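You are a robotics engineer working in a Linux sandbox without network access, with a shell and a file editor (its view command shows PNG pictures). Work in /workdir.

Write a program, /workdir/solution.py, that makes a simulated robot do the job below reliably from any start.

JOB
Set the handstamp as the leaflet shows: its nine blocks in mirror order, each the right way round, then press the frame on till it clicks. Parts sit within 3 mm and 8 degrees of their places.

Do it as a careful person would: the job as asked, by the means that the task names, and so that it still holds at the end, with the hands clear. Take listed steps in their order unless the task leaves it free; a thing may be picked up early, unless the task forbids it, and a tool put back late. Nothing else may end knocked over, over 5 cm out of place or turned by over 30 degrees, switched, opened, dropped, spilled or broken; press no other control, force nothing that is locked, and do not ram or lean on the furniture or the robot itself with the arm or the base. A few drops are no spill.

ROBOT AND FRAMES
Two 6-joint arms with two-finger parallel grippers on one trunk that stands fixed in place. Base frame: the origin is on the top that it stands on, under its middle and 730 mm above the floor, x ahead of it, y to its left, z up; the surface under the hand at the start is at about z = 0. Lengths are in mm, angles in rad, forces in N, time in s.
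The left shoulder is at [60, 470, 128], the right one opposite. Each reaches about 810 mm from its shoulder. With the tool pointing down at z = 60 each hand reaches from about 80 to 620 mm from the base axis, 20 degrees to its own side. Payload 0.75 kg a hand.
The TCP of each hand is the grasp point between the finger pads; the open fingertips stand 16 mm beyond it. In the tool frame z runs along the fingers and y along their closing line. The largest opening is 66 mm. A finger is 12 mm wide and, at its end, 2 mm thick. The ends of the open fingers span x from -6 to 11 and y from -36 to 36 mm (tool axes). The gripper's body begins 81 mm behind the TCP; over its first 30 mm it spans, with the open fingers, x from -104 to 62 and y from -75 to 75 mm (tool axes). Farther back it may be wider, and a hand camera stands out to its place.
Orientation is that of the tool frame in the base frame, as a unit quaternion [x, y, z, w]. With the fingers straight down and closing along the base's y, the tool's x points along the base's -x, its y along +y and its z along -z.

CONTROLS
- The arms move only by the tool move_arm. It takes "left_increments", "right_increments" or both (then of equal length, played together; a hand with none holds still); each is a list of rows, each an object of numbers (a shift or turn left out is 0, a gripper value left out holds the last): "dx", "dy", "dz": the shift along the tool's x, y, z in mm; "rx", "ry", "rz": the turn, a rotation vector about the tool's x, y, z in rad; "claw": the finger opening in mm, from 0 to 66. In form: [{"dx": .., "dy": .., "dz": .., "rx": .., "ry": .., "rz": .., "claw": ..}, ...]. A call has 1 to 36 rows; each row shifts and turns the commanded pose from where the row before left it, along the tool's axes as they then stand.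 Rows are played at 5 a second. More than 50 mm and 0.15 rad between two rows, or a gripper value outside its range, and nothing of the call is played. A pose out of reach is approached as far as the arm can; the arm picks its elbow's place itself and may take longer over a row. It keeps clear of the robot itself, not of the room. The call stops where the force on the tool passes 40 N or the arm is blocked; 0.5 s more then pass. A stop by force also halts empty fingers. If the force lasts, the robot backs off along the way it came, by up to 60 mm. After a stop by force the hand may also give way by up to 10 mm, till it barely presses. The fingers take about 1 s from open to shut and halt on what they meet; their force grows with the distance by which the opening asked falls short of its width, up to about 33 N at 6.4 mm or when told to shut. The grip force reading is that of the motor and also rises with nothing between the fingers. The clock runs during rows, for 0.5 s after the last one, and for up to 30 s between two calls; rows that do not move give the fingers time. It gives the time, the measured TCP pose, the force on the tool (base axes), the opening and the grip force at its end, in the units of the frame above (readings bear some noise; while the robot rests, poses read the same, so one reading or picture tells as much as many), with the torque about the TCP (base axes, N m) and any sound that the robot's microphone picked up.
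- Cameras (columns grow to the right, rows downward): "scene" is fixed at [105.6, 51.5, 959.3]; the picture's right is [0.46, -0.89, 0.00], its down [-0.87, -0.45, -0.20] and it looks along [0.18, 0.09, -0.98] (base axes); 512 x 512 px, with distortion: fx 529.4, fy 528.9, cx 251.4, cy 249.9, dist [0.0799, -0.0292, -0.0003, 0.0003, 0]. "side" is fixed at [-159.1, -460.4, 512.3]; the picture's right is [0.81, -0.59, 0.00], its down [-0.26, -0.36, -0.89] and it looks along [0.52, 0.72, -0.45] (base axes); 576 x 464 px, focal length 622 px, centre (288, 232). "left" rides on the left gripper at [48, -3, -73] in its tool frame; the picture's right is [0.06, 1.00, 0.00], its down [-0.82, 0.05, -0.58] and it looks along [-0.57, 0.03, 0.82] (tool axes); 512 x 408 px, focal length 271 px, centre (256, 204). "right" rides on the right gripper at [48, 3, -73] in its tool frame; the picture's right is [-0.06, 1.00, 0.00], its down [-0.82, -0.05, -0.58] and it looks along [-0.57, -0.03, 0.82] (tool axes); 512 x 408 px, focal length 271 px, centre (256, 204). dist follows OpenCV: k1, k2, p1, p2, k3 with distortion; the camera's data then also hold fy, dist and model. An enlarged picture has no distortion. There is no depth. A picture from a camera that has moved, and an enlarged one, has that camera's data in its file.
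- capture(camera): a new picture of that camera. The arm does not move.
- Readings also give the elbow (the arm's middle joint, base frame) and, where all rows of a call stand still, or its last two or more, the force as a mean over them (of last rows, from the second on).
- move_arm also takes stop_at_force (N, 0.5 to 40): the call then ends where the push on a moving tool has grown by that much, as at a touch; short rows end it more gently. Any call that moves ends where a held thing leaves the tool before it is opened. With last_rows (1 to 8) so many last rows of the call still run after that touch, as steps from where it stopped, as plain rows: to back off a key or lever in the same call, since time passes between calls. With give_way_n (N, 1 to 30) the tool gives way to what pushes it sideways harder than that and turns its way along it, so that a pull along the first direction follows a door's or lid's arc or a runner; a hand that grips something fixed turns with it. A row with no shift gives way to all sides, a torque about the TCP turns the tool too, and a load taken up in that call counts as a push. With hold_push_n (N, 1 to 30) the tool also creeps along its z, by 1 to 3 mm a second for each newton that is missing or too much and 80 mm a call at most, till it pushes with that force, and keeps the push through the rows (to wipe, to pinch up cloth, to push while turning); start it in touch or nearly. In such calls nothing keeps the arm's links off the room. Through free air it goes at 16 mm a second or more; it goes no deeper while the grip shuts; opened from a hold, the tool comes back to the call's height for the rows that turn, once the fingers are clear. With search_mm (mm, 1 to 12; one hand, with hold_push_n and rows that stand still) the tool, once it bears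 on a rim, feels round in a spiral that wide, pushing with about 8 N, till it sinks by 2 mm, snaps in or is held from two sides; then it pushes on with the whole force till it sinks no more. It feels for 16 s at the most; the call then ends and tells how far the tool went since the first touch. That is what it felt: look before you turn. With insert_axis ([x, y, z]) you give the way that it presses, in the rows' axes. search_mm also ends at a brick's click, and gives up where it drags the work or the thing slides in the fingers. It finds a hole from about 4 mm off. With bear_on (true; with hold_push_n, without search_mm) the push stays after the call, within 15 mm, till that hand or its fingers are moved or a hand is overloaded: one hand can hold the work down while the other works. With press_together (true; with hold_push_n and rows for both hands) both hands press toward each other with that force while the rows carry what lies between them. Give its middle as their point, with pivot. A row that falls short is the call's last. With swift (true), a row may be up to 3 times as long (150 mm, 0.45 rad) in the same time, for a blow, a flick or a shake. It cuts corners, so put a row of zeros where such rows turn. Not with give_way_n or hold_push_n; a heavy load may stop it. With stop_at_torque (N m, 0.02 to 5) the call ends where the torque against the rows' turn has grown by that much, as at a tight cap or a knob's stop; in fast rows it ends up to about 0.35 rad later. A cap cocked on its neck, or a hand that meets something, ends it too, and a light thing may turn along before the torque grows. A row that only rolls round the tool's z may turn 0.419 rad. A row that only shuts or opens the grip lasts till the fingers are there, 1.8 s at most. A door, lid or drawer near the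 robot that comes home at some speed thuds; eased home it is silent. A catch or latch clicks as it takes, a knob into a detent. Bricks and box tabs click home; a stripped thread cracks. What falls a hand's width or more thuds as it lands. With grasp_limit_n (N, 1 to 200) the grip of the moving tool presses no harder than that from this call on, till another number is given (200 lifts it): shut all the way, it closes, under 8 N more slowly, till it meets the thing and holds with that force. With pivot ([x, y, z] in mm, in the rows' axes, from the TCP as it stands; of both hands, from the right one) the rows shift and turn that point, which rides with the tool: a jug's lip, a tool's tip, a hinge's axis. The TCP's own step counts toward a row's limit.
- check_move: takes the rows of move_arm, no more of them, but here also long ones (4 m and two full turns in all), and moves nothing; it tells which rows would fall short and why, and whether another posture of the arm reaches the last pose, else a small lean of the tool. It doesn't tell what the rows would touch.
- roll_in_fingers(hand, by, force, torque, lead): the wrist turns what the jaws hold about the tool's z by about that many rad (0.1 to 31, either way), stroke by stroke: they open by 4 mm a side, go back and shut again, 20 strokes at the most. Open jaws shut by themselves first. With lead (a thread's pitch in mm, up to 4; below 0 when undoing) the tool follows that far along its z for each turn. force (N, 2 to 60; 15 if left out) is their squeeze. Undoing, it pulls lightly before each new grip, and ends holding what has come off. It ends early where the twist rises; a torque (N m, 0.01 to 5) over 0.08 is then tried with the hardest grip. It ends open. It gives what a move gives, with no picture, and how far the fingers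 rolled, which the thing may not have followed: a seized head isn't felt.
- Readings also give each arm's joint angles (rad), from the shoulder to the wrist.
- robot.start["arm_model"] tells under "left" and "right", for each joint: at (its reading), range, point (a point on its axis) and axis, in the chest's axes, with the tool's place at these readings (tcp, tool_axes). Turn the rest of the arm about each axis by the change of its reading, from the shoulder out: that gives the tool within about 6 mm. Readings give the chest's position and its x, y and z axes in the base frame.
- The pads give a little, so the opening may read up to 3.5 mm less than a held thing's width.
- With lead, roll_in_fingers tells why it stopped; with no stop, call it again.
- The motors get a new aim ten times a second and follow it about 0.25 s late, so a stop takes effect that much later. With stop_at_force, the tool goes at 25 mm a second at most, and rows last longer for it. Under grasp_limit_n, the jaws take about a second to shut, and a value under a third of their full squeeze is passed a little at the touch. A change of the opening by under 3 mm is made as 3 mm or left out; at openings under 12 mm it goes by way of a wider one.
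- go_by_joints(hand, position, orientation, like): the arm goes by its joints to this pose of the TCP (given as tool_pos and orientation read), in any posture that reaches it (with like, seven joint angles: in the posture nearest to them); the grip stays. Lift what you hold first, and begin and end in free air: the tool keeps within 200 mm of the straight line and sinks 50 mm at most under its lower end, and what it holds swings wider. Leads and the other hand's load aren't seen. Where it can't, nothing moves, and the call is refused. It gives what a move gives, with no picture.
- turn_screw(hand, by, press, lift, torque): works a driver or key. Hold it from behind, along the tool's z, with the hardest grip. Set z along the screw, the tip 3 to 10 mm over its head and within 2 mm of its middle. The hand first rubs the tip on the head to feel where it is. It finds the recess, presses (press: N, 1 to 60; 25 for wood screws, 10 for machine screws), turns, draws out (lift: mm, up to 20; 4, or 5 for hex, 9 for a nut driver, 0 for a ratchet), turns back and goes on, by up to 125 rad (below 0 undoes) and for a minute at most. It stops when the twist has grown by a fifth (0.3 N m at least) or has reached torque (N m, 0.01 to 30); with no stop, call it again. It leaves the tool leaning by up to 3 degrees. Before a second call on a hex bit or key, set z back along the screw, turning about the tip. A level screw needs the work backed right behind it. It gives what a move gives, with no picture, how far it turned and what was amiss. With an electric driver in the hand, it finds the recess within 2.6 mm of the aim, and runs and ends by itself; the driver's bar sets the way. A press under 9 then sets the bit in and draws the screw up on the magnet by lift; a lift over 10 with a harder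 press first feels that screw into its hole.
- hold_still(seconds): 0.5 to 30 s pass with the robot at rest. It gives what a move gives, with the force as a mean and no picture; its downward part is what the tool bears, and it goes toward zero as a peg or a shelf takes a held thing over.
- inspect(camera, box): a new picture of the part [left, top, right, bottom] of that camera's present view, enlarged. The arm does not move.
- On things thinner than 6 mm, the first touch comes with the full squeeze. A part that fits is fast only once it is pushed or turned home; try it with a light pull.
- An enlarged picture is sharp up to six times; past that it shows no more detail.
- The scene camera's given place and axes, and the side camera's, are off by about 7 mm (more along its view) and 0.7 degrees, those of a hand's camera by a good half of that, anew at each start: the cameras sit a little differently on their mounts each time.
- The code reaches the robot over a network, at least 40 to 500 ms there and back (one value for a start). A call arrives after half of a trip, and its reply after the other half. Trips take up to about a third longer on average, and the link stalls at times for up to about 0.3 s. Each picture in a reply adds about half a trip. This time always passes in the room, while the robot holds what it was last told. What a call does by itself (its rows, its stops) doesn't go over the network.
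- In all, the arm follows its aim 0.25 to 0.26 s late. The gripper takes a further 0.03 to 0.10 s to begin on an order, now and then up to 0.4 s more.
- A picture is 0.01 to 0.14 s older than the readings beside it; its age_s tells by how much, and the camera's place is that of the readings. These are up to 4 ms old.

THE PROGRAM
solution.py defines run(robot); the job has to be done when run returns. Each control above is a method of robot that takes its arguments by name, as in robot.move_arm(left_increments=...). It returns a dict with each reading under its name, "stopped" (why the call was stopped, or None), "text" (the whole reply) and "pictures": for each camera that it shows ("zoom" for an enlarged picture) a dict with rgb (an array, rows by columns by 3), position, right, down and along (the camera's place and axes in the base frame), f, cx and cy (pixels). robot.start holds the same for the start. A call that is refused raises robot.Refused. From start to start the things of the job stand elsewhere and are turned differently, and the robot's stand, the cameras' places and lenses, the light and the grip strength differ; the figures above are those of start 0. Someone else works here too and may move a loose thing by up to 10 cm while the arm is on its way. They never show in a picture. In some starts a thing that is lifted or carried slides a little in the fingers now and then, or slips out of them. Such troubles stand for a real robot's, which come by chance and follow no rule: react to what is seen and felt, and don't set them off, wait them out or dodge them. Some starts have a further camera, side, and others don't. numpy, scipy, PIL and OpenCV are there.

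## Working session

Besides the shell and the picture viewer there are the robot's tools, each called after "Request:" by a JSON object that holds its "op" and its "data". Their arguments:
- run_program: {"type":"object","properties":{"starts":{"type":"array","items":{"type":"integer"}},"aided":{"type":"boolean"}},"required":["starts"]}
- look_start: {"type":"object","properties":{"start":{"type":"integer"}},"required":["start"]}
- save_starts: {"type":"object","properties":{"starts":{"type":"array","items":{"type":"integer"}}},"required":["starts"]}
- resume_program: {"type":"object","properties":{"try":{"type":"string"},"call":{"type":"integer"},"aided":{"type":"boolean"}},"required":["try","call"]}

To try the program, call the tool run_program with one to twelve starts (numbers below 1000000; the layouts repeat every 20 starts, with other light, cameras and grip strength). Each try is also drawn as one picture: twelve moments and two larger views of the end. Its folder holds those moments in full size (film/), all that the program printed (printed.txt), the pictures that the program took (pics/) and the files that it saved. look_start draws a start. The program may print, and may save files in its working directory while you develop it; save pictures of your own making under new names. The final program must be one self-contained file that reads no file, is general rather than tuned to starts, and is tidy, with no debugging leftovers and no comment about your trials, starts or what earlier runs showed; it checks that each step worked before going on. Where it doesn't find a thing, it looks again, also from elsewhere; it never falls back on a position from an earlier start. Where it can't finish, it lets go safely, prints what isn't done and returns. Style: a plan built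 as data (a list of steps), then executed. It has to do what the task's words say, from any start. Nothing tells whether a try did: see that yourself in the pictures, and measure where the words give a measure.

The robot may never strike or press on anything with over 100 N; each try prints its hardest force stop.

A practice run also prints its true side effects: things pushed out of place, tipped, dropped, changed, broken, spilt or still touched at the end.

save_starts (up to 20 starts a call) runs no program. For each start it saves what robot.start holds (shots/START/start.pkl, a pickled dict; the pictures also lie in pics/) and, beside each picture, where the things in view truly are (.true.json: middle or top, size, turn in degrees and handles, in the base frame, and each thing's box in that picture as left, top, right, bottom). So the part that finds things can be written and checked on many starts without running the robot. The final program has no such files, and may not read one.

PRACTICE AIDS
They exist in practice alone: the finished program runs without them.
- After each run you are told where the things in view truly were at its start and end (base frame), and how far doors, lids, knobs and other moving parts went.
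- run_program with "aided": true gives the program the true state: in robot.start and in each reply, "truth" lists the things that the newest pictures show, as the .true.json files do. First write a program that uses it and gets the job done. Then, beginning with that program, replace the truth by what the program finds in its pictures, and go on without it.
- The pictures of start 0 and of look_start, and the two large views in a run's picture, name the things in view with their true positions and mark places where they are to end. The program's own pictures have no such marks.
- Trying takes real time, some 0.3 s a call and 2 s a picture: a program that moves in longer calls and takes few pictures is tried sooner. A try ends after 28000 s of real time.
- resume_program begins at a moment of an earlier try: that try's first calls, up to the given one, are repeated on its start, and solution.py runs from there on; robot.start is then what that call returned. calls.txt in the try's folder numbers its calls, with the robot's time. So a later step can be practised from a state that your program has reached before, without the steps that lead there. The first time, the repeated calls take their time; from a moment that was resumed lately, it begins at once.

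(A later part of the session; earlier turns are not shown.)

```bash
cd /workdir; ls; wc -l src/*.py; cat build.py; cat src/a_geom.py src/b_models.py
```

```text
an1.py
an2.py
an3.py
an4.py
an5.py
blind.py
blockfit.pkl
build.py
cal.py
cal_block.py
cal_finger.py
cal_holder.py
debug.py
dev.py
drop.py
e1.py
e2.py
e3.py
e4.py
e5.py
e6.py
e7.py
e8.py
ed.py
el.npy
fitblock.py
fitframe.py
fitholder.py
holderfit.pkl
hooks.py
kin.py
lib0.py
mont.py
pics
probe.py
runs
shots
solution.py
src
src_024
st.py
start0
t1.py
t_cue.py
t_el.py
t_find.py
t_fr.py
t_hold.py
t_hold2.py
t_hold3.py
t_plan.py
t_roll.py
t_sb.py
t_scene.py
t_slide.py
t_x.py
v
vis0.py
x_rep.py
xs.py
  111 src/a_geom.py
  264 src/b_models.py
  186 src/c_fit.py
  261 src/d_arm.py
  182 src/e_find.py
  603 src/f_job.py
   35 src/g_plan.py
 1642 total
import glob,sys,pickle,zlib,base64,numpy as np
src="\n\n".join(open(f).read().strip("\n")+"\n" for f in sorted(glob.glob('/workdir/src/*.py')))
if 'final' not in sys.argv:
    hooks=open('/workdir/hooks.py').read()+"".join(open(f).read() for f in sys.argv[1:] if f.endswith('.py'))
    blob=''
    for a in sys.argv[1:]:
        if ':' in a:
            run,call=a.split(':');d=glob.glob(f'/workdir/runs/{run}*')[0]
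            start=pickle.load(open(d+'/replies.pkl','rb'))[2]
            for p in start['pictures'].values(): p['rgb']=np.zeros_like(p['rgb'])
            blob=base64.b64encode(zlib.compress(pickle.dumps((start,pickle.load(open(d+'/state%04d.pkl'%int(call),'rb')),int(call))))).decode()
    src+="\nHOOKS = %r\nRESUME = %r\n"%(hooks,blob)+open('/workdir/debug.py').read()
compile(src,'solution.py','exec')
open('/workdir/solution.py','w').write(src)
"""Sets the handstamp to print MINT 47238 and presses its retaining frame on.

The scene camera finds the parts roughly. Every grasp and every insertion is then steered
with the hand's own camera, by fitting edge models of the parts to its pictures.
Lengths are in mm, poses are 4x4 matrices in the base frame.
"""
import collections
import contextlib
import copy
import itertools

import cv2
import numpy as np
from scipy.ndimage import gaussian_filter1d
from scipy.spatial.transform import Rotation


class Setback(Exception):
    """A step did not work out."""


# ---------------------------------------------------------------- poses


def rot(vector):
    return Rotation.from_rotvec(np.array(vector, float)).as_matrix()


def rotvec(matrix):
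    return Rotation.from_matrix(matrix[:3, :3]).as_rotvec()


def pose(place=(0, 0, 0), turn=None):
    T = np.eye(4)
    T[:3, 3] = place
    if turn is not None:
        T[:3, :3] = turn
    return T


def shift(x=0.0, y=0.0, z=0.0):
    return pose((x, y, z))


def spin(yaw):
    return pose(turn=rot((0, 0, yaw)))


def inv(T):
    return pose(-T[:3, :3].T @ T[:3, 3], T[:3, :3].T)


def apply(T, points):
    return np.asarray(points, float) @ T[:3, :3].T + T[:3, 3]


def about(point, turn):
    """A turn about a point."""
    return pose(point, rot(turn)) @ pose(np.negative(point))


def gap(T, goal):
    """The shift and the turn, in base axes, that bring a pose to the goal."""
    return np.r_[goal[:3, 3] - T[:3, 3], rotvec(goal[:3, :3] @ T[:3, :3].T)]


def yaw_of(T):
    return np.arctan2(T[1, 0], T[0, 0])


def lean_of(T):
    return np.arccos(T[2, 2].clip(-1, 1))


def levelled(T):
    return pose(T[:3, 3]) @ spin(yaw_of(T))


def at_height(T, z):
    return shift(z=z - T[2, 3]) @ T


def around(T, half, low=0.0, high=0.0):
    """The corners of a box about a pose."""
    return apply(T, grid((-half[0], half[0]), (-half[1], half[1]), (low, high)))


def wrap(angle):
    return (angle + np.pi) % (2 * np.pi) - np.pi


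def unit(v):
    return v / (np.linalg.norm(v, axis=-1, keepdims=True) + 1e-12)


def norm(v):
    return float(np.linalg.norm(v))


def grid(*axes):
    """All combinations of the given values, one to a row."""
    return np.stack(np.meshgrid(*axes, indexing="ij"), -1).reshape(-1, len(axes)).astype(float)


def span(half, step):
    return np.arange(-half, half + step / 2, step)


UP = np.array([0.0, 0.0, 1.0])
DOWNWARD = pose(turn=np.diag([-1.0, 1.0, -1.0]))

# ---------------------------------------------------------------- models of the parts

TEXT = "MINT47238"
BOARD, BOARD_Z = (360.0, 120.0), 10.0

# A block's origin is the middle of its sole; y points to the top of its glyph.
FOOT = (6.0, 9.5, 8.2)
STEM = (6.0, 7.42, 23.6)
STEM_ROUNDING = 0.47
GLYPH_TOP = 25.1
STROKE = 0.84
W, H = 3.95, 5.63
LOOP = [(1.94, 0), (W, 1.76), (W, 3.87), (1.94, H), (-1.94, H), (-W, 3.87), (-W, 1.76), (-1.94, 0), (1.94, 0)]
GLYPHS = {
    "M": [[(-W, -H), (-W, H), (0, -0.75), (W, H), (W, -H)]],
    "I": [[(-2.5, H), (2.5, H)], [(0, H), (0, -H)], [(-2.5, -H), (2.5, -H)]],
    "N": [[(-W, H), (-W, -H), (W, H), (W, -H)]],
    "T": [[(-W, H), (W, H)], [(0, H), (0, -H)]],
    "4": [[(-1.98, -H), (-1.98, H), (W, -2.5), (-W, -2.5)]],
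    "7": [[(W, H), (-W, H), (1.32, -H)]],
    "2": [[(W, 3.9), (1.97, H), (-1.97, H), (-W, 3.9), (-W, 1.8), (W, -H), (-W, -H)]],
    "3": [[(3.9, 4.2), (2.1, H), (-2, H), (-3.8, 3.95), (-3.8, 1.7), (-2.04, 0.1), (0.7, 0.15)],
          [(-2.04, 0.1), (-W, -1.66), (-W, -3.9), (-2, -H), (2.06, -H), (3.9, -4.2)]],
    "8": [LOOP, [(x, -y) for x, y in LOOP]],
    "K": [[(W, H), (W, -H)], [(-W, H), (3.85, -0.94)], [(1.37, 1.18), (-W, -H)]],
    "A": [[(-W, -H), (0, H), (W, -H)], [(-2.57, -2.25), (2.57, -2.25)]],
    "6": [[(-2.3, H), (0.42, H), (W, 1.95), (W, -3.83), (1.96, -H), (-1.96, -H), (-W, -3.83),
           (-W, -0.92), (-1.91, 0.97), (W, 0.97)]],
}
SAME_BOTH_WAYS = "IN8"

# The holder's origin is the middle of its top face; x runs to the right as seen from its red mark.
HOLDER_Z = 60.0
HOLDER = (88.75, 18.0, 11.0)
POCKET = (6.5, 10.0, 8.0)
POCKET_X = {glyph: 63.75 - 15.0 * k - 7.5 * (k > 3) for k, glyph in enumerate(TEXT)}
ROW_TOP = GLYPH_TOP - POCKET[2]
PIN_X, PIN_RADIUS, PIN_TOP = 80.75, 3.0, 8.0
CRADLE = (95.5, 25.0)
CRADLE_TOP = -6.0
BOARD_ON_HOLDER = shift(0, 60, BOARD_Z - HOLDER_Z)

# The frame's origin is the middle of its underside.
FRAME = (88.75, 18.0, 8.5)
WINDOW = (71.25, 8.0)
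FRAME_ROUNDING = 0.3
FRAME_REST = 2.0

# A finger in the tool's axes: its end, and how each face leans for a mm back from the end.
TIP_Z = 16.0
TIP_X = (-1.8, 7.85)
TIP_THICKNESS = 1.73
LEAN = {"far": 0.348, "near": 0.25, "inner": 0.094, "outer": 0.385}

# The colour that falls off from the inside of an edge to its outside; ANY takes every contrast.
ANY, RED, PALE, DARK, GREY = (0, 0, 0), (1, -2, 1), (0, 0, 1.7), (-0.6, -0.6, -0.6), (-1.5, 0, 1.5)
EDGE = np.dtype([("at", float, 3), ("way", float, 3), ("a", float, 3), ("b", float, 3),
                 ("cue", float, 3), ("rounding", float), ("crease", float), ("weight", float)])


def edge_points(at, way, a, b, cue=ANY, rounding=0.0, crease=0.0, weight=1.0):
    """Points on an edge between faces with normals a and b.

    The edge counts as an outline, and with the share `crease` also where both faces show.
    """
    edges = np.zeros(len(at), EDGE)
    for name, value in zip(EDGE.names, (at, way, a, b, cue, rounding, crease, weight)):
        edges[name] = value
    return edges


def line(start, end, a, b, step=1.0, trim=1.0, **kind):
    start, end = np.array(start, float), np.array(end, float)
    length, way = norm(end - start), unit(end - start)
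    along = np.linspace(trim, length - trim, max(2, round((length - 2 * trim) / step) + 1))
    return edge_points(start + along[:, None] * way, way, a, b, **kind)


def corners(half):
    x, y = half[:2]
    return [((x, y), (0, 1, 0)), ((-x, y), (-1, 0, 0)), ((-x, -y), (0, -1, 0)), ((x, -y), (1, 0, 0))]


def rim(half, z, facing, x=0.0, hollow=False, **kind):
    """The four level edges of a box, or of an opening, whose level face looks up (1) or down (-1)."""
    c = corners(half)
    return np.concatenate([
        line((c[i][0][0] + x, c[i][0][1], z), (c[i - 3][0][0] + x, c[i - 3][0][1], z),
             np.multiply(c[i][1], -1 if hollow else 1), facing * UP, **kind) for i in range(4)])


def posts(half, z0, z1, **kind):
    c = corners(half)
    return np.concatenate([line((*c[i][0], z0), (*c[i][0], z1), c[i][1], c[i - 1][1], **kind)
                           for i in range(4)])


def box(low, high):
    """A convex solid: rows (normal, offset), with normal . point <= offset inside."""
    return np.c_[np.vstack([np.eye(3), -np.eye(3)]), np.r_[high, np.negative(low)]]


def slab(half, z0, z1, x=0.0, y=0.0):
    return box((x - half[0], y - half[1], z0), (x + half[0], y + half[1], z1))


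def placed(T, solids, grow=0.0):
    out = []
    for solid in solids:
        normals = solid[:, :3] @ T[:3, :3].T
        out.append(np.c_[normals, solid[:, 3] + normals @ T[:3, 3] + grow])
    return out


def room_at(points, solids):
    """How far each point at least is from the solids."""
    return np.min([(points @ solid[:, :3].T - solid[:, 3]).max(1) for solid in solids], 0)


def hidden(eye, points, solids):
    """Which of the points lie behind or in one of the solids."""
    out = np.zeros(len(points), bool)
    for solid in solids:
        rate = (points - eye) @ solid[:, :3].T
        t = (solid[:, 3] - solid[:, :3] @ eye) / np.where(abs(rate) < 1e-9, 1e-9, rate)
        enter = np.where(rate <= -1e-9, t, 0).max(1)
        out |= enter < np.where(rate > -1e-9, t, 1).min(1).clip(max=1)
    return out


def stroke_distance(glyph, xy):
    best = np.full(xy.shape[:-1], np.inf)
    for stroke in GLYPHS[glyph]:
        for p, q in zip(np.array(stroke[:-1], float), np.array(stroke[1:], float)):
            t = ((xy - p) @ (q - p) / ((q - p) @ (q - p))).clip(0, 1)
            best = np.minimum(best, np.linalg.norm(xy - p - t[..., None] * (q - p), axis=-1))
    return best


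def glyph_edges(glyph):
    spine, out = [], []
    around = np.arange(10) * np.pi / 5 + 0.3
    for stroke in GLYPHS[glyph]:
        stroke = np.array(stroke, float)
        for p, q in zip(stroke[:-1], stroke[1:]):
            count = max(2, round(norm(q - p) / 0.8))
            for t, side in grid((np.arange(count) + 0.5) / count, (-1, 1)):
                spine.append(p + t * (q - p))
                out.append(side * unit(q - p)[::-1] * (-1, 1))
        for p in stroke:
            spine += [p] * len(around)
            out += list(np.c_[np.cos(around), np.sin(around)])
    spine, out = np.array(spine), np.array(out)
    free = stroke_distance(glyph, spine + out * (STROKE + 0.7)) > STROKE + 0.68
    at, out = (spine + out * STROKE)[free], np.pad(out[free], ((0, 0), (0, 1)))
    return np.concatenate([
        edge_points(np.c_[at, np.full(len(at), z)], np.cross(UP, out), out, facing * UP, cue=RED, weight=0.6)
        for z, facing in ((GLYPH_TOP, 1), (STEM[2], -1))])


class Model:
    """Edges to look for, the solids that hide them, and the point that the fit turns about."""

    def __init__(self, edges, solids=(), middle=(0, 0, 0), blend=0.0):
        self.edges, self.solids = np.concatenate(edges), list(solids)
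        self.middle, self.blend = np.array(middle, float), blend


BLOCK_SOLIDS = [slab(FOOT, 0, FOOT[2]), slab(STEM, 0, STEM[2])]
HOLDER_SOLIDS = [slab(CRADLE, -HOLDER_Z, CRADLE_TOP), slab(HOLDER, -HOLDER[2], 0)]
ROW_SOLIDS = [slab(STEM, 0, STEM[2] - POCKET[2], x) for x in POCKET_X.values()]


def block_model(glyph, cue):
    edges = [rim(FOOT, 0, -1, cue=cue), rim(FOOT, FOOT[2], 1, cue=cue), posts(FOOT, 0, FOOT[2], cue=cue),
             rim(STEM, STEM[2], 1, cue=cue, rounding=STEM_ROUNDING),
             posts(STEM, FOOT[2], STEM[2], cue=cue, rounding=STEM_ROUNDING)]
    return Model(edges + ([glyph_edges(glyph)] if glyph else []), BLOCK_SOLIDS, (0, 0, 15))


def glyph_model(glyph):
    return Model([glyph_edges(glyph)], BLOCK_SOLIDS, (0, 0, GLYPH_TOP))


def row_edges(glyphs):
    """The tops of these blocks as they stand in the holder."""
    edges = []
    for glyph in glyphs:
        edges += [glyph_edges(glyph), rim(STEM, STEM[2], 1, cue=PALE, rounding=STEM_ROUNDING)]
        for part in edges[-2:]:
            part["at"] += (POCKET_X[glyph], 0, -POCKET[2])
    return edges


def row_model():
    return Model(row_edges(TEXT), ROW_SOLIDS, (0, 0, ROW_TOP))


def holder_model(filled=(), cue=ANY, pockets=True, sides=False, glyphs=()):
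    """The holder with blocks in the filled pockets: its top's outline, and whichever other edges are asked for."""
    edges = [rim(HOLDER, 0, 1, step=1.5, cue=cue, crease=0.3), *row_edges(glyphs)]
    edges += [rim(POCKET, 0, 1, x, hollow=True, crease=0.4)
              for glyph, x in POCKET_X.items() if pockets and glyph not in filled]
    edges += [line((-55, y, -HOLDER[2]), (55, y, -HOLDER[2]), (0, np.sign(y), 0), -UP, step=3.0, cue=cue)
              for y in (HOLDER[1], -HOLDER[1]) if pockets or sides]
    solids = [slab((PIN_RADIUS + 0.5,) * 2, 0, PIN_TOP + 0.5, x) for x in (-PIN_X, PIN_X)]
    solids += [slab(STEM, 0, STEM[2] - POCKET[2], POCKET_X[glyph]) if glyph in glyphs else
               slab(np.add(STEM, 1), 0, ROW_TOP + 1, POCKET_X[glyph]) for glyph in filled]
    return Model(edges, solids, blend=0.2 * pockets)


FRAME_SOLIDS = [
    *(slab((FRAME[0] - 1, (FRAME[1] - WINDOW[1]) / 2), 0, FRAME[2], y=s * (FRAME[1] + WINDOW[1]) / 2) for s in (1, -1)),
    *(slab(((FRAME[0] - WINDOW[0]) / 2, FRAME[1] - 1), 0, FRAME[2], x=s * (FRAME[0] + WINDOW[0]) / 2) for s in (1, -1))]


def frame_model():
    edges = []
    for z, facing in ((0, -1), (FRAME[2], 1)):
        edges += [rim(FRAME, z, facing, step=1.5, trim=4.0, rounding=FRAME_ROUNDING, crease=0.4),
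                  rim(WINDOW, z, facing, hollow=True, step=1.5, rounding=FRAME_ROUNDING, crease=0.4)]
    return Model(edges, FRAME_SOLIDS, (0, 0, FRAME[2] / 2))


def finger_solids(opening):
    def face(normal, point):
        normal = unit(np.array(normal, float))
        return np.r_[normal, normal @ point]

    solids = []
    for side in (1, -1):
        y = side * opening / 2
        solids.append(np.array([
            face((0, 0, 1), (0, 0, TIP_Z)), face((0, 0, -1), (0, 0, -60)),
            face((-1, 0, LEAN["far"]), (TIP_X[0], 0, TIP_Z)), face((1, 0, LEAN["near"]), (TIP_X[1], 0, TIP_Z)),
            face((0, -side, -LEAN["inner"]), (0, y, TIP_Z)),
            face((0, side, LEAN["outer"]), (0, y + side * TIP_THICKNESS, TIP_Z))]))
    return solids


def hand_points(opening):
    """Points on the outside of the fingers, the camera and the gripper's body."""
    back, across, side, outer = grid(np.arange(0, 64, 3), np.linspace(0, 1, 5), (-1, 1), (0, 1)).T
    x = (1 - across) * (TIP_X[0] - LEAN["far"] * back) + across * (TIP_X[1] + LEAN["near"] * back)
    y = side * (opening / 2 + np.where(outer, TIP_THICKNESS + LEAN["outer"] * back, LEAN["inner"] * back))
    body = grid(np.linspace(-104, 62, 15), np.linspace(-75, 75, 13), (-81, -111))
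    camera = grid((32, 48, 64), (-18, 0, 18), (-66,))
    return np.vstack([np.c_[x, y, TIP_Z - back], camera, body])


def finger_model(opening):
    edges = []
    for side in (1, -1):
        y = side * opening / 2
        far, near = np.array([TIP_X[0], y, TIP_Z]), np.array([TIP_X[1], y, TIP_Z])
        outer, inward = near + (0, side * TIP_THICKNESS, 0), (0, -side, 0)
        edges += [
            line(far, near, inward, UP, step=0.5, cue=DARK),
            line(far, far + 22 * np.array([-LEAN["far"], side * LEAN["inner"], -1]),
                 inward, (-1, 0, LEAN["far"]), cue=DARK),
            line(outer, outer + 18 * np.array([LEAN["near"], side * LEAN["outer"], -1]),
                 (1, 0, LEAN["near"]), (0, side, LEAN["outer"]), cue=DARK)]
    return Model(edges, middle=(0, 0, TIP_Z))
```

```bash
cd /workdir; cat src/c_fit.py src/d_arm.py
```

```text
# ---------------------------------------------------------------- pictures and model fitting


class Shot:
    """A picture without distortion, its camera, and the solids that are known to block its view."""

    def __init__(self, picture):
        self.image = np.asarray(picture["rgb"], np.float32)
        axes = np.c_[picture["right"], picture["down"], picture["along"]]
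        self.pose = pose(picture["position"], Rotation.from_matrix(axes).as_matrix())
        self.f, self.centre = picture["f"], np.array([picture["cx"], picture["cy"]])
        self.size = np.array(self.image.shape[1::-1])
        self.screens = []

    @property
    def eye(self):
        return self.pose[:3, 3]

    def pixel(self, points):
        local = apply(inv(self.pose), points)
        return self.f * local[..., :2] / np.maximum(local[..., 2:], 1.0) + self.centre

    def on_plane(self, pixels, T):
        """Where the rays of these pixels meet the xy plane of pose T, in T's axes."""
        flat = (np.asarray(pixels, float) - self.centre) / self.f
        rays = np.concatenate([flat, np.ones_like(flat[..., :1])], -1) @ (T[:3, :3].T @ self.pose[:3, :3]).T
        eye = apply(inv(T), self.eye)
        return eye - rays * (eye[2] / rays[..., 2:])

    def at_level(self, T, z):
        """The level pose at this height that shows in the same place as T."""
        return shift(*self.on_plane(self.pixel(T[:3, 3]), shift(z=z))[:2], z) @ spin(yaw_of(T))

    def shows(self, pixels, margin=0.0):
        return ((pixels > margin) & (pixels < self.size - margin)).all(-1)

    def scale(self, point):
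        """Pixels to the mm at that point."""
        return self.f / max(apply(inv(self.pose), point)[2], 1.0)

    def read(self, pixels, image=None):
        pixels = (pixels - 0.5).astype(np.float32)
        return cv2.remap(self.image if image is None else image, pixels[..., 0], pixels[..., 1],
                         cv2.INTER_LINEAR, borderMode=cv2.BORDER_REPLICATE)

    def flatten(self, T, xs, ys, image=None):
        """The picture laid on the xy plane of pose T, indexed [x, y], and where it shows that plane."""
        pixels = self.pixel(apply(T, grid(xs, ys, [0]))).reshape(len(xs), len(ys), 2)
        return self.read(pixels, image), self.shows(pixels)


def redness(rgb):
    log = np.log(rgb + 12.0)
    return log[..., 0] - 2 * log[..., 1] + log[..., 2]


def contrast(slope, cue, colour):
    """How strong an edge is, given the slope of the colour from its inside to its outside."""
    strength = np.where(cue.any(-1), -(slope * cue).sum(-1), np.linalg.norm(slope, axis=-1))
    return np.maximum(strength, 0) / (colour.mean(-1) + 25)


def edges_in_view(shot, model, T, screens=(), margin=3.0):
    """The model's edge points that the picture should show, with their outward ways in the picture."""
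    edges, eye = model.edges.copy(), apply(inv(T), shot.eye)
    sight = unit(eye - edges["at"])
    fa, fb = (sight * edges["a"]).sum(1), (sight * edges["b"]).sum(1)
    outline, crease = fa * fb < 0, (fa > 0) & (fb > 0)
    edges["weight"] *= np.where(outline, 1.0, crease * edges["crease"])
    edges["cue"][crease] = ANY
    outward = unit(edges["a"] * abs(fb)[:, None] + edges["b"] * abs(fa)[:, None])
    keep = (edges["weight"] > 0) & ~hidden(eye, edges["at"], placed(np.eye(4), model.solids, -0.05))
    edges["at"] += edges["rounding"][:, None] * (outward - edges["a"] - edges["b"])
    points = apply(T, edges["at"])
    pixels = shot.pixel(points)
    keep &= shot.shows(pixels, margin) & ~hidden(shot.eye, points, [*shot.screens, *screens])
    edges, points, pixels, outward = edges[keep], points[keep], pixels[keep], outward[keep]
    along = shot.pixel(points + 0.5 * edges["way"] @ T[:3, :3].T) - pixels
    across = unit(along[:, ::-1] * (-1, 1))
    flip = ((shot.pixel(points + 0.5 * outward @ T[:3, :3].T) - pixels) * across).sum(1) < 0
    across[flip] *= -1
    keep = np.linalg.norm(along, axis=1) > 0.08 * shot.scale(apply(T, model.middle))
    return edges[keep], pixels[keep], along[keep], across[keep]


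class Sighting:
    """For each edge point in view, the strongest few edges of the picture within reach (mm) of it."""

    def __init__(self, shot, model, T, screens, reach):
        self.shot = shot
        self.edges, self.pixels, along, self.across = edges_in_view(shot, model, T, screens)
        if not len(self.edges):
            return
        depth = apply(inv(shot.pose) @ T, self.edges["at"])[:, 2]
        self.scale = shot.f / depth
        scale = np.median(self.scale)
        steps = span(np.ceil(reach * scale) + 5, 0.5)
        lines = self.pixels[:, None] + self.across[:, None] * steps[:, None]
        colour = np.mean([shot.read(lines + t * along[:, None]) for t in span(1, 0.5)], 0)
        slope = 2 * gaussian_filter1d(colour, 1.5, axis=1, order=1)
        strength = contrast(slope, self.edges["cue"][:, None], colour)
        if model.blend:
            strength = gaussian_filter1d(strength, 2 * max(model.blend * scale, 1.0), axis=1)
        before, here, after = strength[:, :-2], strength[:, 1:-1], strength[:, 2:]
        peaks = np.where((here > before) & (here >= after) & (abs(steps[1:-1]) < steps[-1] - 2), here, 0)
        exact = steps[1:-1] + 0.25 * (before - after) / np.minimum(before - 2 * here + after, -1e-9)
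        best = np.argsort(-peaks, axis=1)[:, :4]
        self.offsets, peaks = np.take_along_axis(exact, best, 1), np.take_along_axis(peaks, best, 1)
        relative = peaks / (peaks[:, :1] + 1e-9)
        self.trust = ((peaks - 0.008) / (peaks + 0.03)).clip(0) * np.sqrt(relative)

    def misses(self, T, width):
        """Each point's distance (mm) to its likeliest edge, and the trust in that match."""
        moved = ((self.shot.pixel(apply(T, self.edges["at"])) - self.pixels) * self.across).sum(1)
        miss = (self.offsets - moved[:, None]) / self.scale[:, None]
        width = np.maximum(width, 0.6 / self.scale)[:, None]
        trust = self.trust / (1 + (miss / width) ** 2) ** 2
        rows, best = np.arange(len(miss)), trust.argmax(1)
        return miss[rows, best], trust[rows, best]

    def rates(self, T, middle):
        """How far each point moves across its edge (mm) for a shift and a turn of the part."""
        camera = inv(self.shot.pose) @ T
        local = apply(camera, self.edges["at"])
        way = np.c_[self.across, -(self.across * local[:, :2]).sum(1) / local[:, 2]] @ camera[:3, :3]
        return np.c_[way, np.cross(self.edges["at"] - middle, way)]


class Fit:
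    """A fitted pose, the share of its edge points that were found, and their number."""

    def __init__(self, T, found=0.0, count=0, red=0.0):
        self.pose, self.found, self.count, self.red = T, found, count, red


def fit(shots, model, guess, slack, reaches, screens=(), start=None, middle=None):
    """Fits the model's pose to the pictures.

    slack holds how far it may plausibly lie from the guess: along and about the model's x, y and z.
    """
    middle = model.middle if middle is None else np.array(middle, float)
    stiffness = np.diag(1 / np.square(slack))
    T = guess if start is None else start
    for reach in reaches:
        sightings = [s for s in (Sighting(shot, model, T, screens, reach) for shot in shots) if len(s.edges)]
        if not sightings:
            return Fit(guess)
        for width in reach * np.array([0.8, 0.6, 0.45, 0.35]):
            off = inv(T) @ guess
            normal, pull = stiffness.copy(), stiffness @ np.r_[apply(off, middle) - middle, rotvec(off)]
            for s in sightings:
                miss, trust = s.misses(T, width)
                rates = s.rates(T, middle)
                weight = trust * s.edges["weight"] / (0.15 ** 2 + (0.5 / s.scale) ** 2 + (0.3 * width) ** 2)
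                normal += rates.T @ (rates * weight[:, None])
                pull += rates.T @ (weight * miss)
            step = np.linalg.solve(normal, pull)
            T = T @ pose(step[:3]) @ about(middle, step[3:])
    found = np.concatenate([s.misses(T, 0.3)[1] for s in sightings]) > 0.15
    red = (np.concatenate([s.edges["cue"] for s in sightings]) == RED).all(1)
    return Fit(T, found.mean(), int(found.sum()), found[red].mean() if red.any() else 0.0)


def sweep(shot, model, guess, shifts, turns=(0.0,), screens=(), blur=0.6, most=260, axis=UP):
    """Of the guess shifted and turned in all these ways (in its own axes), the pose that fits best."""
    middle = apply(guess, model.middle)
    sigma = max(blur * shot.scale(middle), 0.8)
    smooth = cv2.GaussianBlur(shot.image, (0, 0), sigma)
    by_row, by_column = (g * sigma for g in np.gradient(smooth, axis=(0, 1)))
    best, best_score = guess, -1.0
    for turn in turns:
        T = guess @ about(model.middle, np.multiply(axis, turn))
        edges, _, _, across = edges_in_view(shot, model, T, screens)
        if not len(edges):
            continue
        some = np.linspace(0, len(edges) - 1, min(most, len(edges))).astype(int)
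        edges, across = edges[some], across[some].astype(np.float32)
        for part in np.array_split(shifts @ guess[:3, :3].T, len(shifts) // 1500 + 1):
            pixels = shot.pixel(apply(T, edges["at"]) + part[:, None])
            slope = shot.read(pixels, by_column) * across[:, :1] + shot.read(pixels, by_row) * across[:, 1:]
            strength = contrast(slope, edges["cue"].astype(np.float32), shot.read(pixels, smooth))
            scores = (strength / (strength + 0.08) * shot.shows(pixels)).mean(1)
            if scores.max() > best_score:
                best, best_score = pose(part[scores.argmax()]) @ T, scores.max()
    return best

# ---------------------------------------------------------------- the robot


class Link:
    """Calls the robot's controls, and keeps the newest readings and all that was heard."""

    def __init__(self, robot):
        self.robot, self.readings, self.sounds = robot, robot.start, ""

    def call(self, control, **arguments):
        self.readings = getattr(self.robot, control)(**arguments)
        self.sounds += str(self.readings.get("heard", ""))
        return self.readings


class Camera:
    def __init__(self, robot, name):
        self.robot, self.name = robot, name
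        self.first = Shot(robot.start["pictures"][name])

    def take(self, points=None, at=None):
        """A picture of the whole view, or an enlarged one of these points for the camera at that pose."""
        view = copy.copy(self.first)
        view.pose = view.pose if at is None else at
        pixels = np.array([(0, 0), view.size]) if points is None else view.pixel(points).clip(0, view.size)
        low, high = pixels.min(0), pixels.max(0)
        size = np.round(view.size * ((high - low + 6) / view.size).max().clip(0.17, 1.0))
        corner = np.round((low + high - size) / 2).clip(0, view.size - size)
        box = [int(v) for v in (*corner, *(corner + size))]
        return Shot(self.robot.inspect(camera=self.name, box=box)["pictures"]["zoom"])


class Chain:
    """The kinematics of one arm."""

    JOINTS = [0, 1, 3, 4, 5, 6]
    SWING = 1.324   # how far inward the first joint may aim, so that the arm keeps clear of the trunk

    def __init__(self, start, side):
        model = start["arm_model"][side]
        chest = pose(start["chest position"], np.transpose(start["chest axes"]))
        self.zero, self.limits = (np.array(model[key])[self.JOINTS] for key in ("at", "range"))
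        self.points = apply(chest, model["point"])[self.JOINTS]
        self.axes = unit(np.array(model["axis"])[self.JOINTS] @ chest[:3, :3].T)
        self.tool = chest @ pose(model["tcp"], Rotation.from_matrix(np.transpose(model["tool_axes"])).as_matrix())
        self.shoulder = self.points[1]

    def forward(self, joints):
        """The tool's pose, and its rates of shift and turn for each joint."""
        T, axes, points = np.eye(4), [], []
        for axis, point, turn in zip(self.axes, self.points, Rotation.from_rotvec(
                self.axes * (joints - self.zero)[:, None]).as_matrix()):
            axes.append(T[:3, :3] @ axis)
            points.append(apply(T, point))
            T = T @ pose(point - turn @ point, turn)
        T = T @ self.tool
        return T, np.vstack([np.cross(axes, T[:3, 3] - points).T, np.transpose(axes)])

    def inverse(self, goal, joints):
        """The joints nearest to the given ones that reach the goal, or None."""
        for _ in range(40):
            T, rates = self.forward(joints)
            step = np.linalg.lstsq(rates, gap(T, goal), rcond=None)[0]
            joints = joints + step * min(1.0, 0.3 / (abs(step).max() + 1e-12))
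            joints[2] = max(joints[2], 0.1)
            if abs(step).max() < 1e-6:
                return joints
        return None

    def allows(self, joints, margin):
        room = np.ptp(self.limits, axis=1) / 2 - margin
        return joints is not None and (abs(joints - self.limits.mean(1)) < room).all()

    def posture(self, goal, margin=0.04):
        """The joints for a hand that points about downward, or None where the arm cannot stand so."""
        out = goal[:2, 3] - self.shoulder[:2]
        joints = self.inverse(goal, np.array([np.arctan2(out[1], out[0]) * self.axes[0, 2], 0.3, 1.0, 0, 1.8, 0]))
        if joints is None:
            return None
        joints[5] = wrap(joints[5])
        return joints if self.allows(joints, margin) and joints[2] > 10 * margin else None

    def solve(self, goal, joints):
        """The joints for the goal, the short way round if the wrist's range has room for that."""
        near = self.inverse(goal, joints)
        joints = near if self.allows(near, -0.01) else self.posture(goal, 0.0)
        if joints is None:
            raise Setback("a place is out of reach")
        return np.r_[min(joints[0], self.SWING), joints[1:]]

    def drawn_in(self, goal, joints):
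        """The goal, drawn toward the shoulder by as little as it takes to keep the elbow bent."""
        for inward in np.arange(0, 41, 5):
            nearer = pose(inward * unit(self.shoulder - goal[:3, 3])) @ goal
            bent = self.inverse(nearer, joints)
            if bent is not None and bent[2] > 0.3:
                return nearer
        return goal

    def eased(self, goal, pivot):
        """The goal, leaning about this point of the tool by as little as the first joint's swing calls for."""
        for lean in np.arange(0, 0.07, 0.005):
            leaning = about(apply(goal, pivot), (0, lean, 0)) @ goal
            joints = self.posture(leaning, 0.0)
            if joints is None or joints[0] < self.SWING:
                break
        return leaning


class Arm:
    """One arm with its gripper and camera.

    Each joint follows its command only once that leads by some amount, which differs with the
    direction. The arm learns these leads as it moves, and adds them to its commands.
    """

    SIDEWAYS = np.array([True, False, False, True, False, True])

    def __init__(self, link, side):
        self.link, self.side = link, side
        self.camera = Camera(link.robot, side)
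        # The given kinematics go with the readings; the others, and the camera's mount, are corrected from pictures.
        self.given, self.chain = Chain(link.readings, side), Chain(link.readings, side)
        self.mount = inv(self.tool_as_read) @ self.camera.first.pose
        slack, sag = np.array([4, 18, 10, 5, 7, 5]) / 1000, np.array([0, 14, 8, 0, 0, 0]) / 1000
        self.leads = np.array([-slack - sag, slack - sag])
        self.command, self.aimed = None, None

    def reading(self, name):
        return self.link.readings[f"{self.side}_{name}"]

    @property
    def opening(self):
        return self.reading("grip_width")

    @property
    def push(self):
        return self.reading("ft_force")[2]

    @property
    def tool_as_read(self):
        return pose(self.reading("tool_pos"), Rotation.from_quat(self.reading("orientation")).as_matrix())

    @property
    def joints(self):
        """The joint angles, made finer with the help of the tool's pose."""
        joints = np.array(self.reading("joint angles"))[Chain.JOINTS]
        T, rates = self.given.forward(joints)
        weight = np.repeat([0.015, 1.0], 3)
        return joints + np.linalg.lstsq(np.vstack([rates * weight[:, None], np.eye(6)]),
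                                        np.r_[gap(T, self.tool_as_read) * weight, np.zeros(6)], rcond=None)[0]

    @property
    def tool(self):
        return self.chain.forward(self.joints)[0]

    def look(self, points=None):
        shot = self.camera.take(points, self.tool @ self.mount)
        shot.pose, shot.screens = self.tool @ self.mount, placed(self.tool, finger_solids(self.opening), 0.7)
        return shot

    def true_up(self, seen, known):
        """Corrects the joints' zeros by a thing of known pose; gives the pose at which it shows then."""
        tool, rates = self.chain.forward(self.joints)
        doubt, spread = np.array([12, 12, 1.5, 0.012, 0.012, 0.01]), np.array([8, 8, 12, 35, 35, 90]) / 1000
        self.chain.zero -= np.linalg.lstsq(
            np.vstack([rates / doubt[:, None], np.diag(1 / spread)]),
            np.r_[gap(tool, known @ inv(seen) @ tool) / doubt, np.zeros(6)], rcond=None)[0]
        return self.tool @ inv(tool) @ seen

    def anchor(self, lift=0.0):
        """Sets the command outright, so that it is known again."""
        self.command = shift(z=lift) @ self.tool_as_read
        self.link.call("go_by_joints", hand=self.side, position=self.command[:3, 3].tolist(),
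                       orientation=Rotation.from_matrix(self.command[:3, :3]).as_quat().tolist())

    def play(self, commands, claw=None, **options):
        """Commands these poses, a row for each where the limits allow; tells whether all were played."""
        rows = []
        for goal in commands:
            way = gap(self.command, goal)
            for left in range(int(max(norm(way[:3]) / 48, norm(way[3:]) / 0.145)) + 1, 0, -1):
                step = inv(self.command) @ goal
                # The robot takes shifts to a tenth of a mm and turns to a hundredth of a degree.
                move, turn = np.round(step[:3, 3] / left, 1), np.radians(np.round(np.degrees(rotvec(step) / left), 2))
                rows.append(dict(zip(("dx", "dy", "dz", "rx", "ry", "rz"), np.r_[move, turn].tolist())))
                self.command = self.command @ pose(move, rot(turn))
        if claw is not None:
            rows[0]["claw"] = float(claw)
        for first in range(0, len(rows), 36):
            reply = self.link.call("move_arm", **{f"{self.side}_increments": rows[first:first + 36]}, **options)
            if reply["stopped"] or "out of reach" in reply["text"]:
                self.anchor(10)
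                return False
        return True

    def lead(self, ways):
        return self.leads.mean(0) + ways * (self.leads[1] - self.leads[0]) / 2

    def follow(self, path, claw=None, gain=0.6):
        """Moves the joints along a path. Those that move the tool sideways are left free of pull at its end."""
        ways = np.sign(np.diff(path, axis=0)) * (np.ptp(path, axis=0) > 0.0015)
        commands = [path[0] + self.lead(0.8 * ways[0])]
        commands += [joints + self.lead(way) for joints, way in zip(path[1:], ways)]
        commands += [commands[-1], path[-1] + self.lead(ways[-1] * ~self.SIDEWAYS)]
        self.aimed = path[-1]
        if not self.play([self.given.forward(c)[0] for c in commands], claw):
            return False
        miss = (path[-1] - self.joints).clip(-0.015, 0.015)
        for joint in np.flatnonzero(ways[-1] * (path[-1] - path[0]) > 0.004):
            self.leads[int(ways[-1, joint] > 0), joint] += gain * miss[joint]
        return True

    def move(self, goal, claw=None, pace=35.0, learn=True):
        """Goes in a straight line to the goal, by so many mm a row."""
        first, start = self.joints, self.tool
        goal = self.chain.drawn_in(goal, first)
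        last = self.chain.solve(goal, first)
        way = goal[:3, 3] - start[:3, 3]
        count = int(1.3 * max(norm(way) / pace, abs(last - first)[[0, 5]].sum() / 0.14)) + 2
        path = [first]
        for t in np.arange(1, count) / count:
            t -= 0.3 * np.sin(2 * np.pi * t) / (2 * np.pi)
            between = first + t * (last - first)
            T = pose(start[:3, 3] + t * way, self.chain.forward(between)[0][:3, :3])
            joints = self.chain.inverse(T, between)
            path.append(between if joints is None else joints)
        return self.follow(np.array(path + [last]), claw, 0.6 * learn)

    def approach(self, goal, height=10.0, side=(0, 1, 0)):
        """Comes down onto the goal a little from one side, with every joint arriving the same way each time."""
        last, above, below = (self.chain.solve(shift(z=z) @ goal, self.joints) for z in (0, height, -5))
        toward_side = side @ self.chain.forward(last)[1][:3] > 10
        ways = np.where(self.SIDEWAYS, 1.0 - 2 * toward_side, np.sign(below - last))
        first = last - ways * np.maximum(ways * (last - above), 0.009)
        for _ in range(3):
            self.follow(np.linspace(self.joints, first, 4))
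            if (ways * (last - self.joints)).min() > 0.003:
                break
        return self.follow(np.linspace(first, last, 5), gain=0.5)

    def sink(self, depth, pace=2.5):
        """Carries on straight down after an approach."""
        last = self.chain.solve(shift(z=-depth) @ self.chain.forward(self.aimed)[0], self.aimed)
        return self.follow(np.linspace(self.aimed, last, int(depth / pace) + 2), gain=0.0)

    def rise(self, height, pace=8.0, learn=True):
        return self.move(shift(z=height) @ self.tool, pace=pace, learn=learn)

    def grip(self, opening, force=200.0):
        self.play([self.command] * 4, opening, grasp_limit_n=force)

    def find_fingers(self):
        """Corrects the camera's pose so that the fingers show where the readings put them."""
        shot = self.look(apply(self.tool, grid((-12, 14), (-30, 30), (-6, TIP_Z))))
        tool, model, shot.screens = self.tool, finger_model(self.opening), []
        rough = sweep(shot, model, tool, grid(span(14, 1), span(12, 1), span(14, 2)))
        seen = fit([shot], model, tool, (5, 5, 5, 0.007, 0.007, 0.007), (2.5, 1.5, 0.8, 0.5), start=rough)
        if seen.found > 0.8:
            self.mount = inv(seen.pose) @ shot.pose
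        return seen.found > 0.8
```

```bash
cd /workdir; cat src/e_find.py src/g_plan.py
```

```text
# ---------------------------------------------------------------- finding the parts


def turned(xy, yaw):
    return xy @ rot((0, 0, yaw))[:2, :2]


def inside(xy, half):
    return (abs(xy[..., 0]) < half[0]) & (abs(xy[..., 1]) < half[1])


def likeliest(shot, image, plane, halves, marked, unmarked, count):
    """The level poses at which the image is highest on a marked shape, compared to an unmarked one."""
    step = 2.0
    xs, ys = span(halves[0], step), span(halves[1], step)
    flat, seen = shot.flatten(plane, xs, ys, image)
    flat[~seen] = np.median(flat)
    xy, yaws = grid(span(110, step), span(110, step)).reshape(111, 111, 2), np.arange(60) * np.pi / 60
    best, best_yaw = np.full(flat.shape, -np.inf), np.zeros(flat.shape)
    for yaw in yaws:
        def mean(shape):
            mask = shape(turned(xy, yaw)).astype(np.float32)
            return cv2.filter2D(flat, -1, mask / mask.sum(), borderType=cv2.BORDER_REPLICATE)

        score = mean(marked) - np.max([mean(shape) for shape in unmarked], 0)
        best_yaw[score > best] = yaw
        best = np.maximum(best, score)
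    poses = []
    for _ in range(count):
        i, j = np.unravel_index(best.argmax(), best.shape)
        poses.append(plane @ shift(xs[i], ys[j]) @ spin(best_yaw[i, j]))
        best[max(i - 15, 0):i + 16, max(j - 15, 0):j + 16] = -np.inf
    return poses


def beside(half, near, far):
    """The two strips along the long sides of a bar, and the two patches beyond its ends."""
    middle, width = (near + far) / 2, (far - near) / 2
    strips = [lambda p, s=s: inside(p - (0, s * (half[1] + middle)), (half[0], width)) for s in (1, -1)]
    return strips, lambda p: inside(abs(p) - (half[0] + middle, 0), (width, half[1]))


def holder_candidates(shot):
    grey = np.log(shot.image[..., 2] + 12) - np.log(shot.image[..., 0] + 12) + 0.5 * np.log(shot.image[..., 2] + 12)
    strips, ends = beside(HOLDER, 3, 12)
    return likeliest(shot, grey, shift(280, 0, HOLDER_Z), (260, 360), lambda p: inside(p, HOLDER),
                     [lambda p: strips[0](p) | ends(p), lambda p: strips[1](p) | ends(p)], 4)


def frame_candidates(shot, plane, halves):
    dark = -np.log(shot.image[..., 0].clip(max=np.percentile(shot.image[..., 0], 45)) + 12)
    strips, ends = beside(FRAME, 2, 9)
    return likeliest(shot, dark, plane, halves, lambda p: inside(p, FRAME) & ~inside(p, WINDOW),
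                     [lambda p, s=s: s(p) | ends(p) | inside(p, np.subtract(WINDOW, 3)) for s in strips], 4)


def standardised(rows):
    return unit(rows - rows.mean(-1, keepdims=True)).astype(np.float32)


class GlyphReader:
    """Finds upright blocks in a picture by the red glyphs on their pale tops."""

    STEP = 0.5

    def __init__(self):
        self.patch = grid(span(9, self.STEP), span(9, self.STEP))
        self.patch = self.patch[np.linalg.norm(self.patch, axis=1) < 9]
        self.kinds = [(glyph, yaw) for glyph in GLYPHS for yaw in np.arange(72) * np.pi / 36]
        self.templates = standardised(np.array([
            (0.5 + (STROKE - stroke_distance(glyph, turned(self.patch, yaw))) / 0.8).clip(0, 1)
            for glyph, yaw in self.kinds]))

    def read(self, shot, plane, halves):
        """Each glyph's best (score, block pose) within so many mm of a pose at the height of the soles."""
        plane = plane @ shift(z=GLYPH_TOP - 0.4)
        xs, ys = span(halves[0] + 8, self.STEP), span(halves[1] + 8, self.STEP)
        log = np.log(shot.image + 12)
        red = np.minimum(redness(shot.image), 2 * (log[..., 0] - log[..., 1])).clip(0)
        flat, seen = shot.flatten(plane, xs, ys, red)
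        if not seen.any():
            return {}
        blobs = cv2.GaussianBlur((flat - np.median(flat[seen]) - 0.2).clip(0) * seen, (0, 0), 4 / self.STEP,
                                 borderType=cv2.BORDER_CONSTANT)
        peaks = np.argwhere((blobs == cv2.dilate(blobs, np.ones((25, 25)))) & (blobs > 0.012))
        shifts, found = grid(span(4, 0.5), span(4, 0.5)), {}
        for i, j in peaks[np.argsort(-blobs[tuple(peaks.T)])[:30]]:
            places = (xs[i], ys[j]) + shifts
            pixels = shot.pixel(apply(plane, np.pad(places[:, None] + self.patch, ((0, 0), (0, 0), (0, 1)))))
            if not shot.shows(pixels[len(shifts) // 2]).all():
                continue
            scores = standardised(shot.read(pixels, red)) @ self.templates.T
            place, kind = np.unravel_index(scores.argmax(), scores.shape)
            glyph, yaw = self.kinds[kind]
            if scores.max() > found.get(glyph, (0.6,))[0]:
                found[glyph] = (scores.max(), plane @ shift(*places[place], 0.4 - GLYPH_TOP) @ spin(yaw))
        return found


class Bench:
    """Where the parts lie. Its finders take `look`, which gives a camera's picture of some points or of all."""

    def __init__(self, reader):
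        self.reader = reader
        self.holder, self.frame, self.blocks, self.seated = None, None, {}, set()

    @property
    def board(self):
        return self.holder @ BOARD_ON_HOLDER

    def obstacles(self, apart_from):
        """The solids that a hand has to keep clear of, with the space behind the board where the leaflet leans."""
        solids = placed(self.holder, HOLDER_SOLIDS + [slab((PIN_X + PIN_RADIUS, STEM[1]), 0, ROW_TOP)])
        solids += placed(self.board, [np.array([[0, -0.9, 0.43, -0.9 * (BOARD[1] + 25)]])])
        for glyph, T in self.blocks.items():
            solids += placed(T, BLOCK_SOLIDS) * (glyph != apart_from)
        if self.frame is not None and apart_from != "frame":
            solids += placed(self.frame, FRAME_SOLIDS)
        return solids

    def in_pocket(self, glyph, T, within):
        off = inv(self.holder @ shift(POCKET_X.get(glyph, 1000))) @ T
        return norm(off[:2, 3]) < within and (abs(off[0, 0]) if glyph in SAME_BOTH_WAYS else off[0, 0]) > 0.96

    def row_is_in_place(self, look):
        return bool(self.seated) and any(self.in_pocket(glyph, T, 2.5) for glyph, T in self.read_row(look).items())

    def take_stock(self, look):
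        """Finds the loose parts anew. A block counts as seated till it shows elsewhere."""
        self.blocks = self.find_blocks(look)
        self.seated -= {glyph for glyph, T in self.blocks.items() if not self.in_pocket(glyph, T, 6)}
        self.blocks = {glyph: T for glyph, T in self.blocks.items() if glyph not in self.seated}
        self.frame = self.find_frame(look)

    def find_holder(self, look):
        model, whole = holder_model(self.seated, PALE, pockets=False), look()

        def colour(T, ys):
            patch, seen = whole.flatten(T @ shift(z=BOARD_Z - HOLDER_Z), span(300, 10), ys)
            return np.median(np.log(patch[seen] + 12), axis=0) if seen.any() else np.zeros(3)

        for guess in holder_candidates(whole):
            shot = look(around(guess, (105, 35)))
            rough = sweep(shot, model, guess, grid(span(8, 1), span(5, 1), (-20, 0, 20)), span(0.04, 0.02))
            seen = fit([shot], model, rough, (4, 4, 15, 0.01, 0.01, 0.04), (2, 1.2, 0.8))
            if seen.found > 0.8 and seen.count > 150:
                # The board reaches far out behind the holder only; in doubt, the holder faces the robot.
                T = shot.at_level(seen.pose, HOLDER_Z)
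                return min((T, T @ spin(np.pi)), key=lambda way: norm(
                    colour(way, np.arange(75, 166, 10)) - colour(way, span(45, 5))) - 0.2 * way[0, 1])
        return None

    def find_blocks(self, look):
        """The upright blocks on the holder and on the board."""
        found, whole = {}, look()
        for x, y in grid(span(296, 148), (-65, 65)):
            tile = self.board @ shift(x, y)
            if not whole.shows(whole.pixel(around(tile, (50, 45)))).any():
                continue
            shot = look(around(tile, (84, 76), 0, GLYPH_TOP))
            for glyph, (score, T) in self.reader.read(shot, tile, (84, 76)).items():
                over = shot.on_plane(shot.pixel(apply(T, (0, 0, GLYPH_TOP))), self.holder @ shift(z=ROW_TOP))
                if score > found.get(glyph, (0,))[0] and not inside(over, HOLDER):
                    found[glyph] = (score, T)
        return {**self.read_row(look), **{glyph: T for glyph, (_, T) in found.items()}}

    def read_row(self, look):
        soles = self.holder @ shift(z=-POCKET[2])
        found = self.reader.read(look(around(soles, (95, 25), 0, GLYPH_TOP)), soles, HOLDER)
        return {glyph: T for glyph, (_, T) in found.items()}

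    def find_frame(self, look):
        """The frame, if it lies on the board."""
        model = frame_model()
        for guess in frame_candidates(look(), self.board @ shift(z=FRAME[2]), np.subtract(BOARD, 10)):
            guess = at_height(guess, BOARD_Z)
            shot = look(around(guess, (105, 35)))
            rough = sweep(shot, model, guess, grid(span(12, 1), span(6, 1), [0]), span(0.06, 0.02))
            seen = fit([shot], model, rough, (4, 4, 3, 0.005, 0.005, 0.04), (2, 1.2, 0.8))
            if seen.found > 0.7 and seen.count > 350 and not inside(apply(inv(self.holder), seen.pose[:3, 3]), CRADLE):
                return shot.at_level(seen.pose, BOARD_Z)
        return None
# ---------------------------------------------------------------- the plan

PLAN = [
    ("get the hands ready", Job.prepare),
    ("find the holder and the parts", Job.survey),
    ("find the holder with each hand", Job.true_arms),
    *((f"set block {glyph}", Job.set_block, glyph) for glyph in TEXT),
    ("check the row", Job.check_row),
    ("lay the frame on", Job.lay_frame),
    ("press the frame till it clicks", Job.press_frame),
    ("check the stamp with the hands clear", Job.check_row),
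]
TRIES = 5


def run(robot):
    """Goes through the plan; after a setback it looks again and takes up what is still to do."""
    job, setbacks = Job(robot), collections.Counter()
    while True:
        try:
            for title, step, *arguments in PLAN:
                step(job, *arguments)
            print("The stamp is set and its frame has clicked on.")
            return
        except (Setback, robot.Refused) as trouble:
            print(f"{title}: {trouble}")
            setbacks[title] += 1
        try:
            job.let_go()
        except (Setback, robot.Refused) as trouble:
            print(f"letting go: {trouble}")
        if setbacks[title] >= TRIES:
            titles = [step[0] for step in PLAN]
            print("Not done: " + "; ".join(titles[titles.index(title):]))
            return
```

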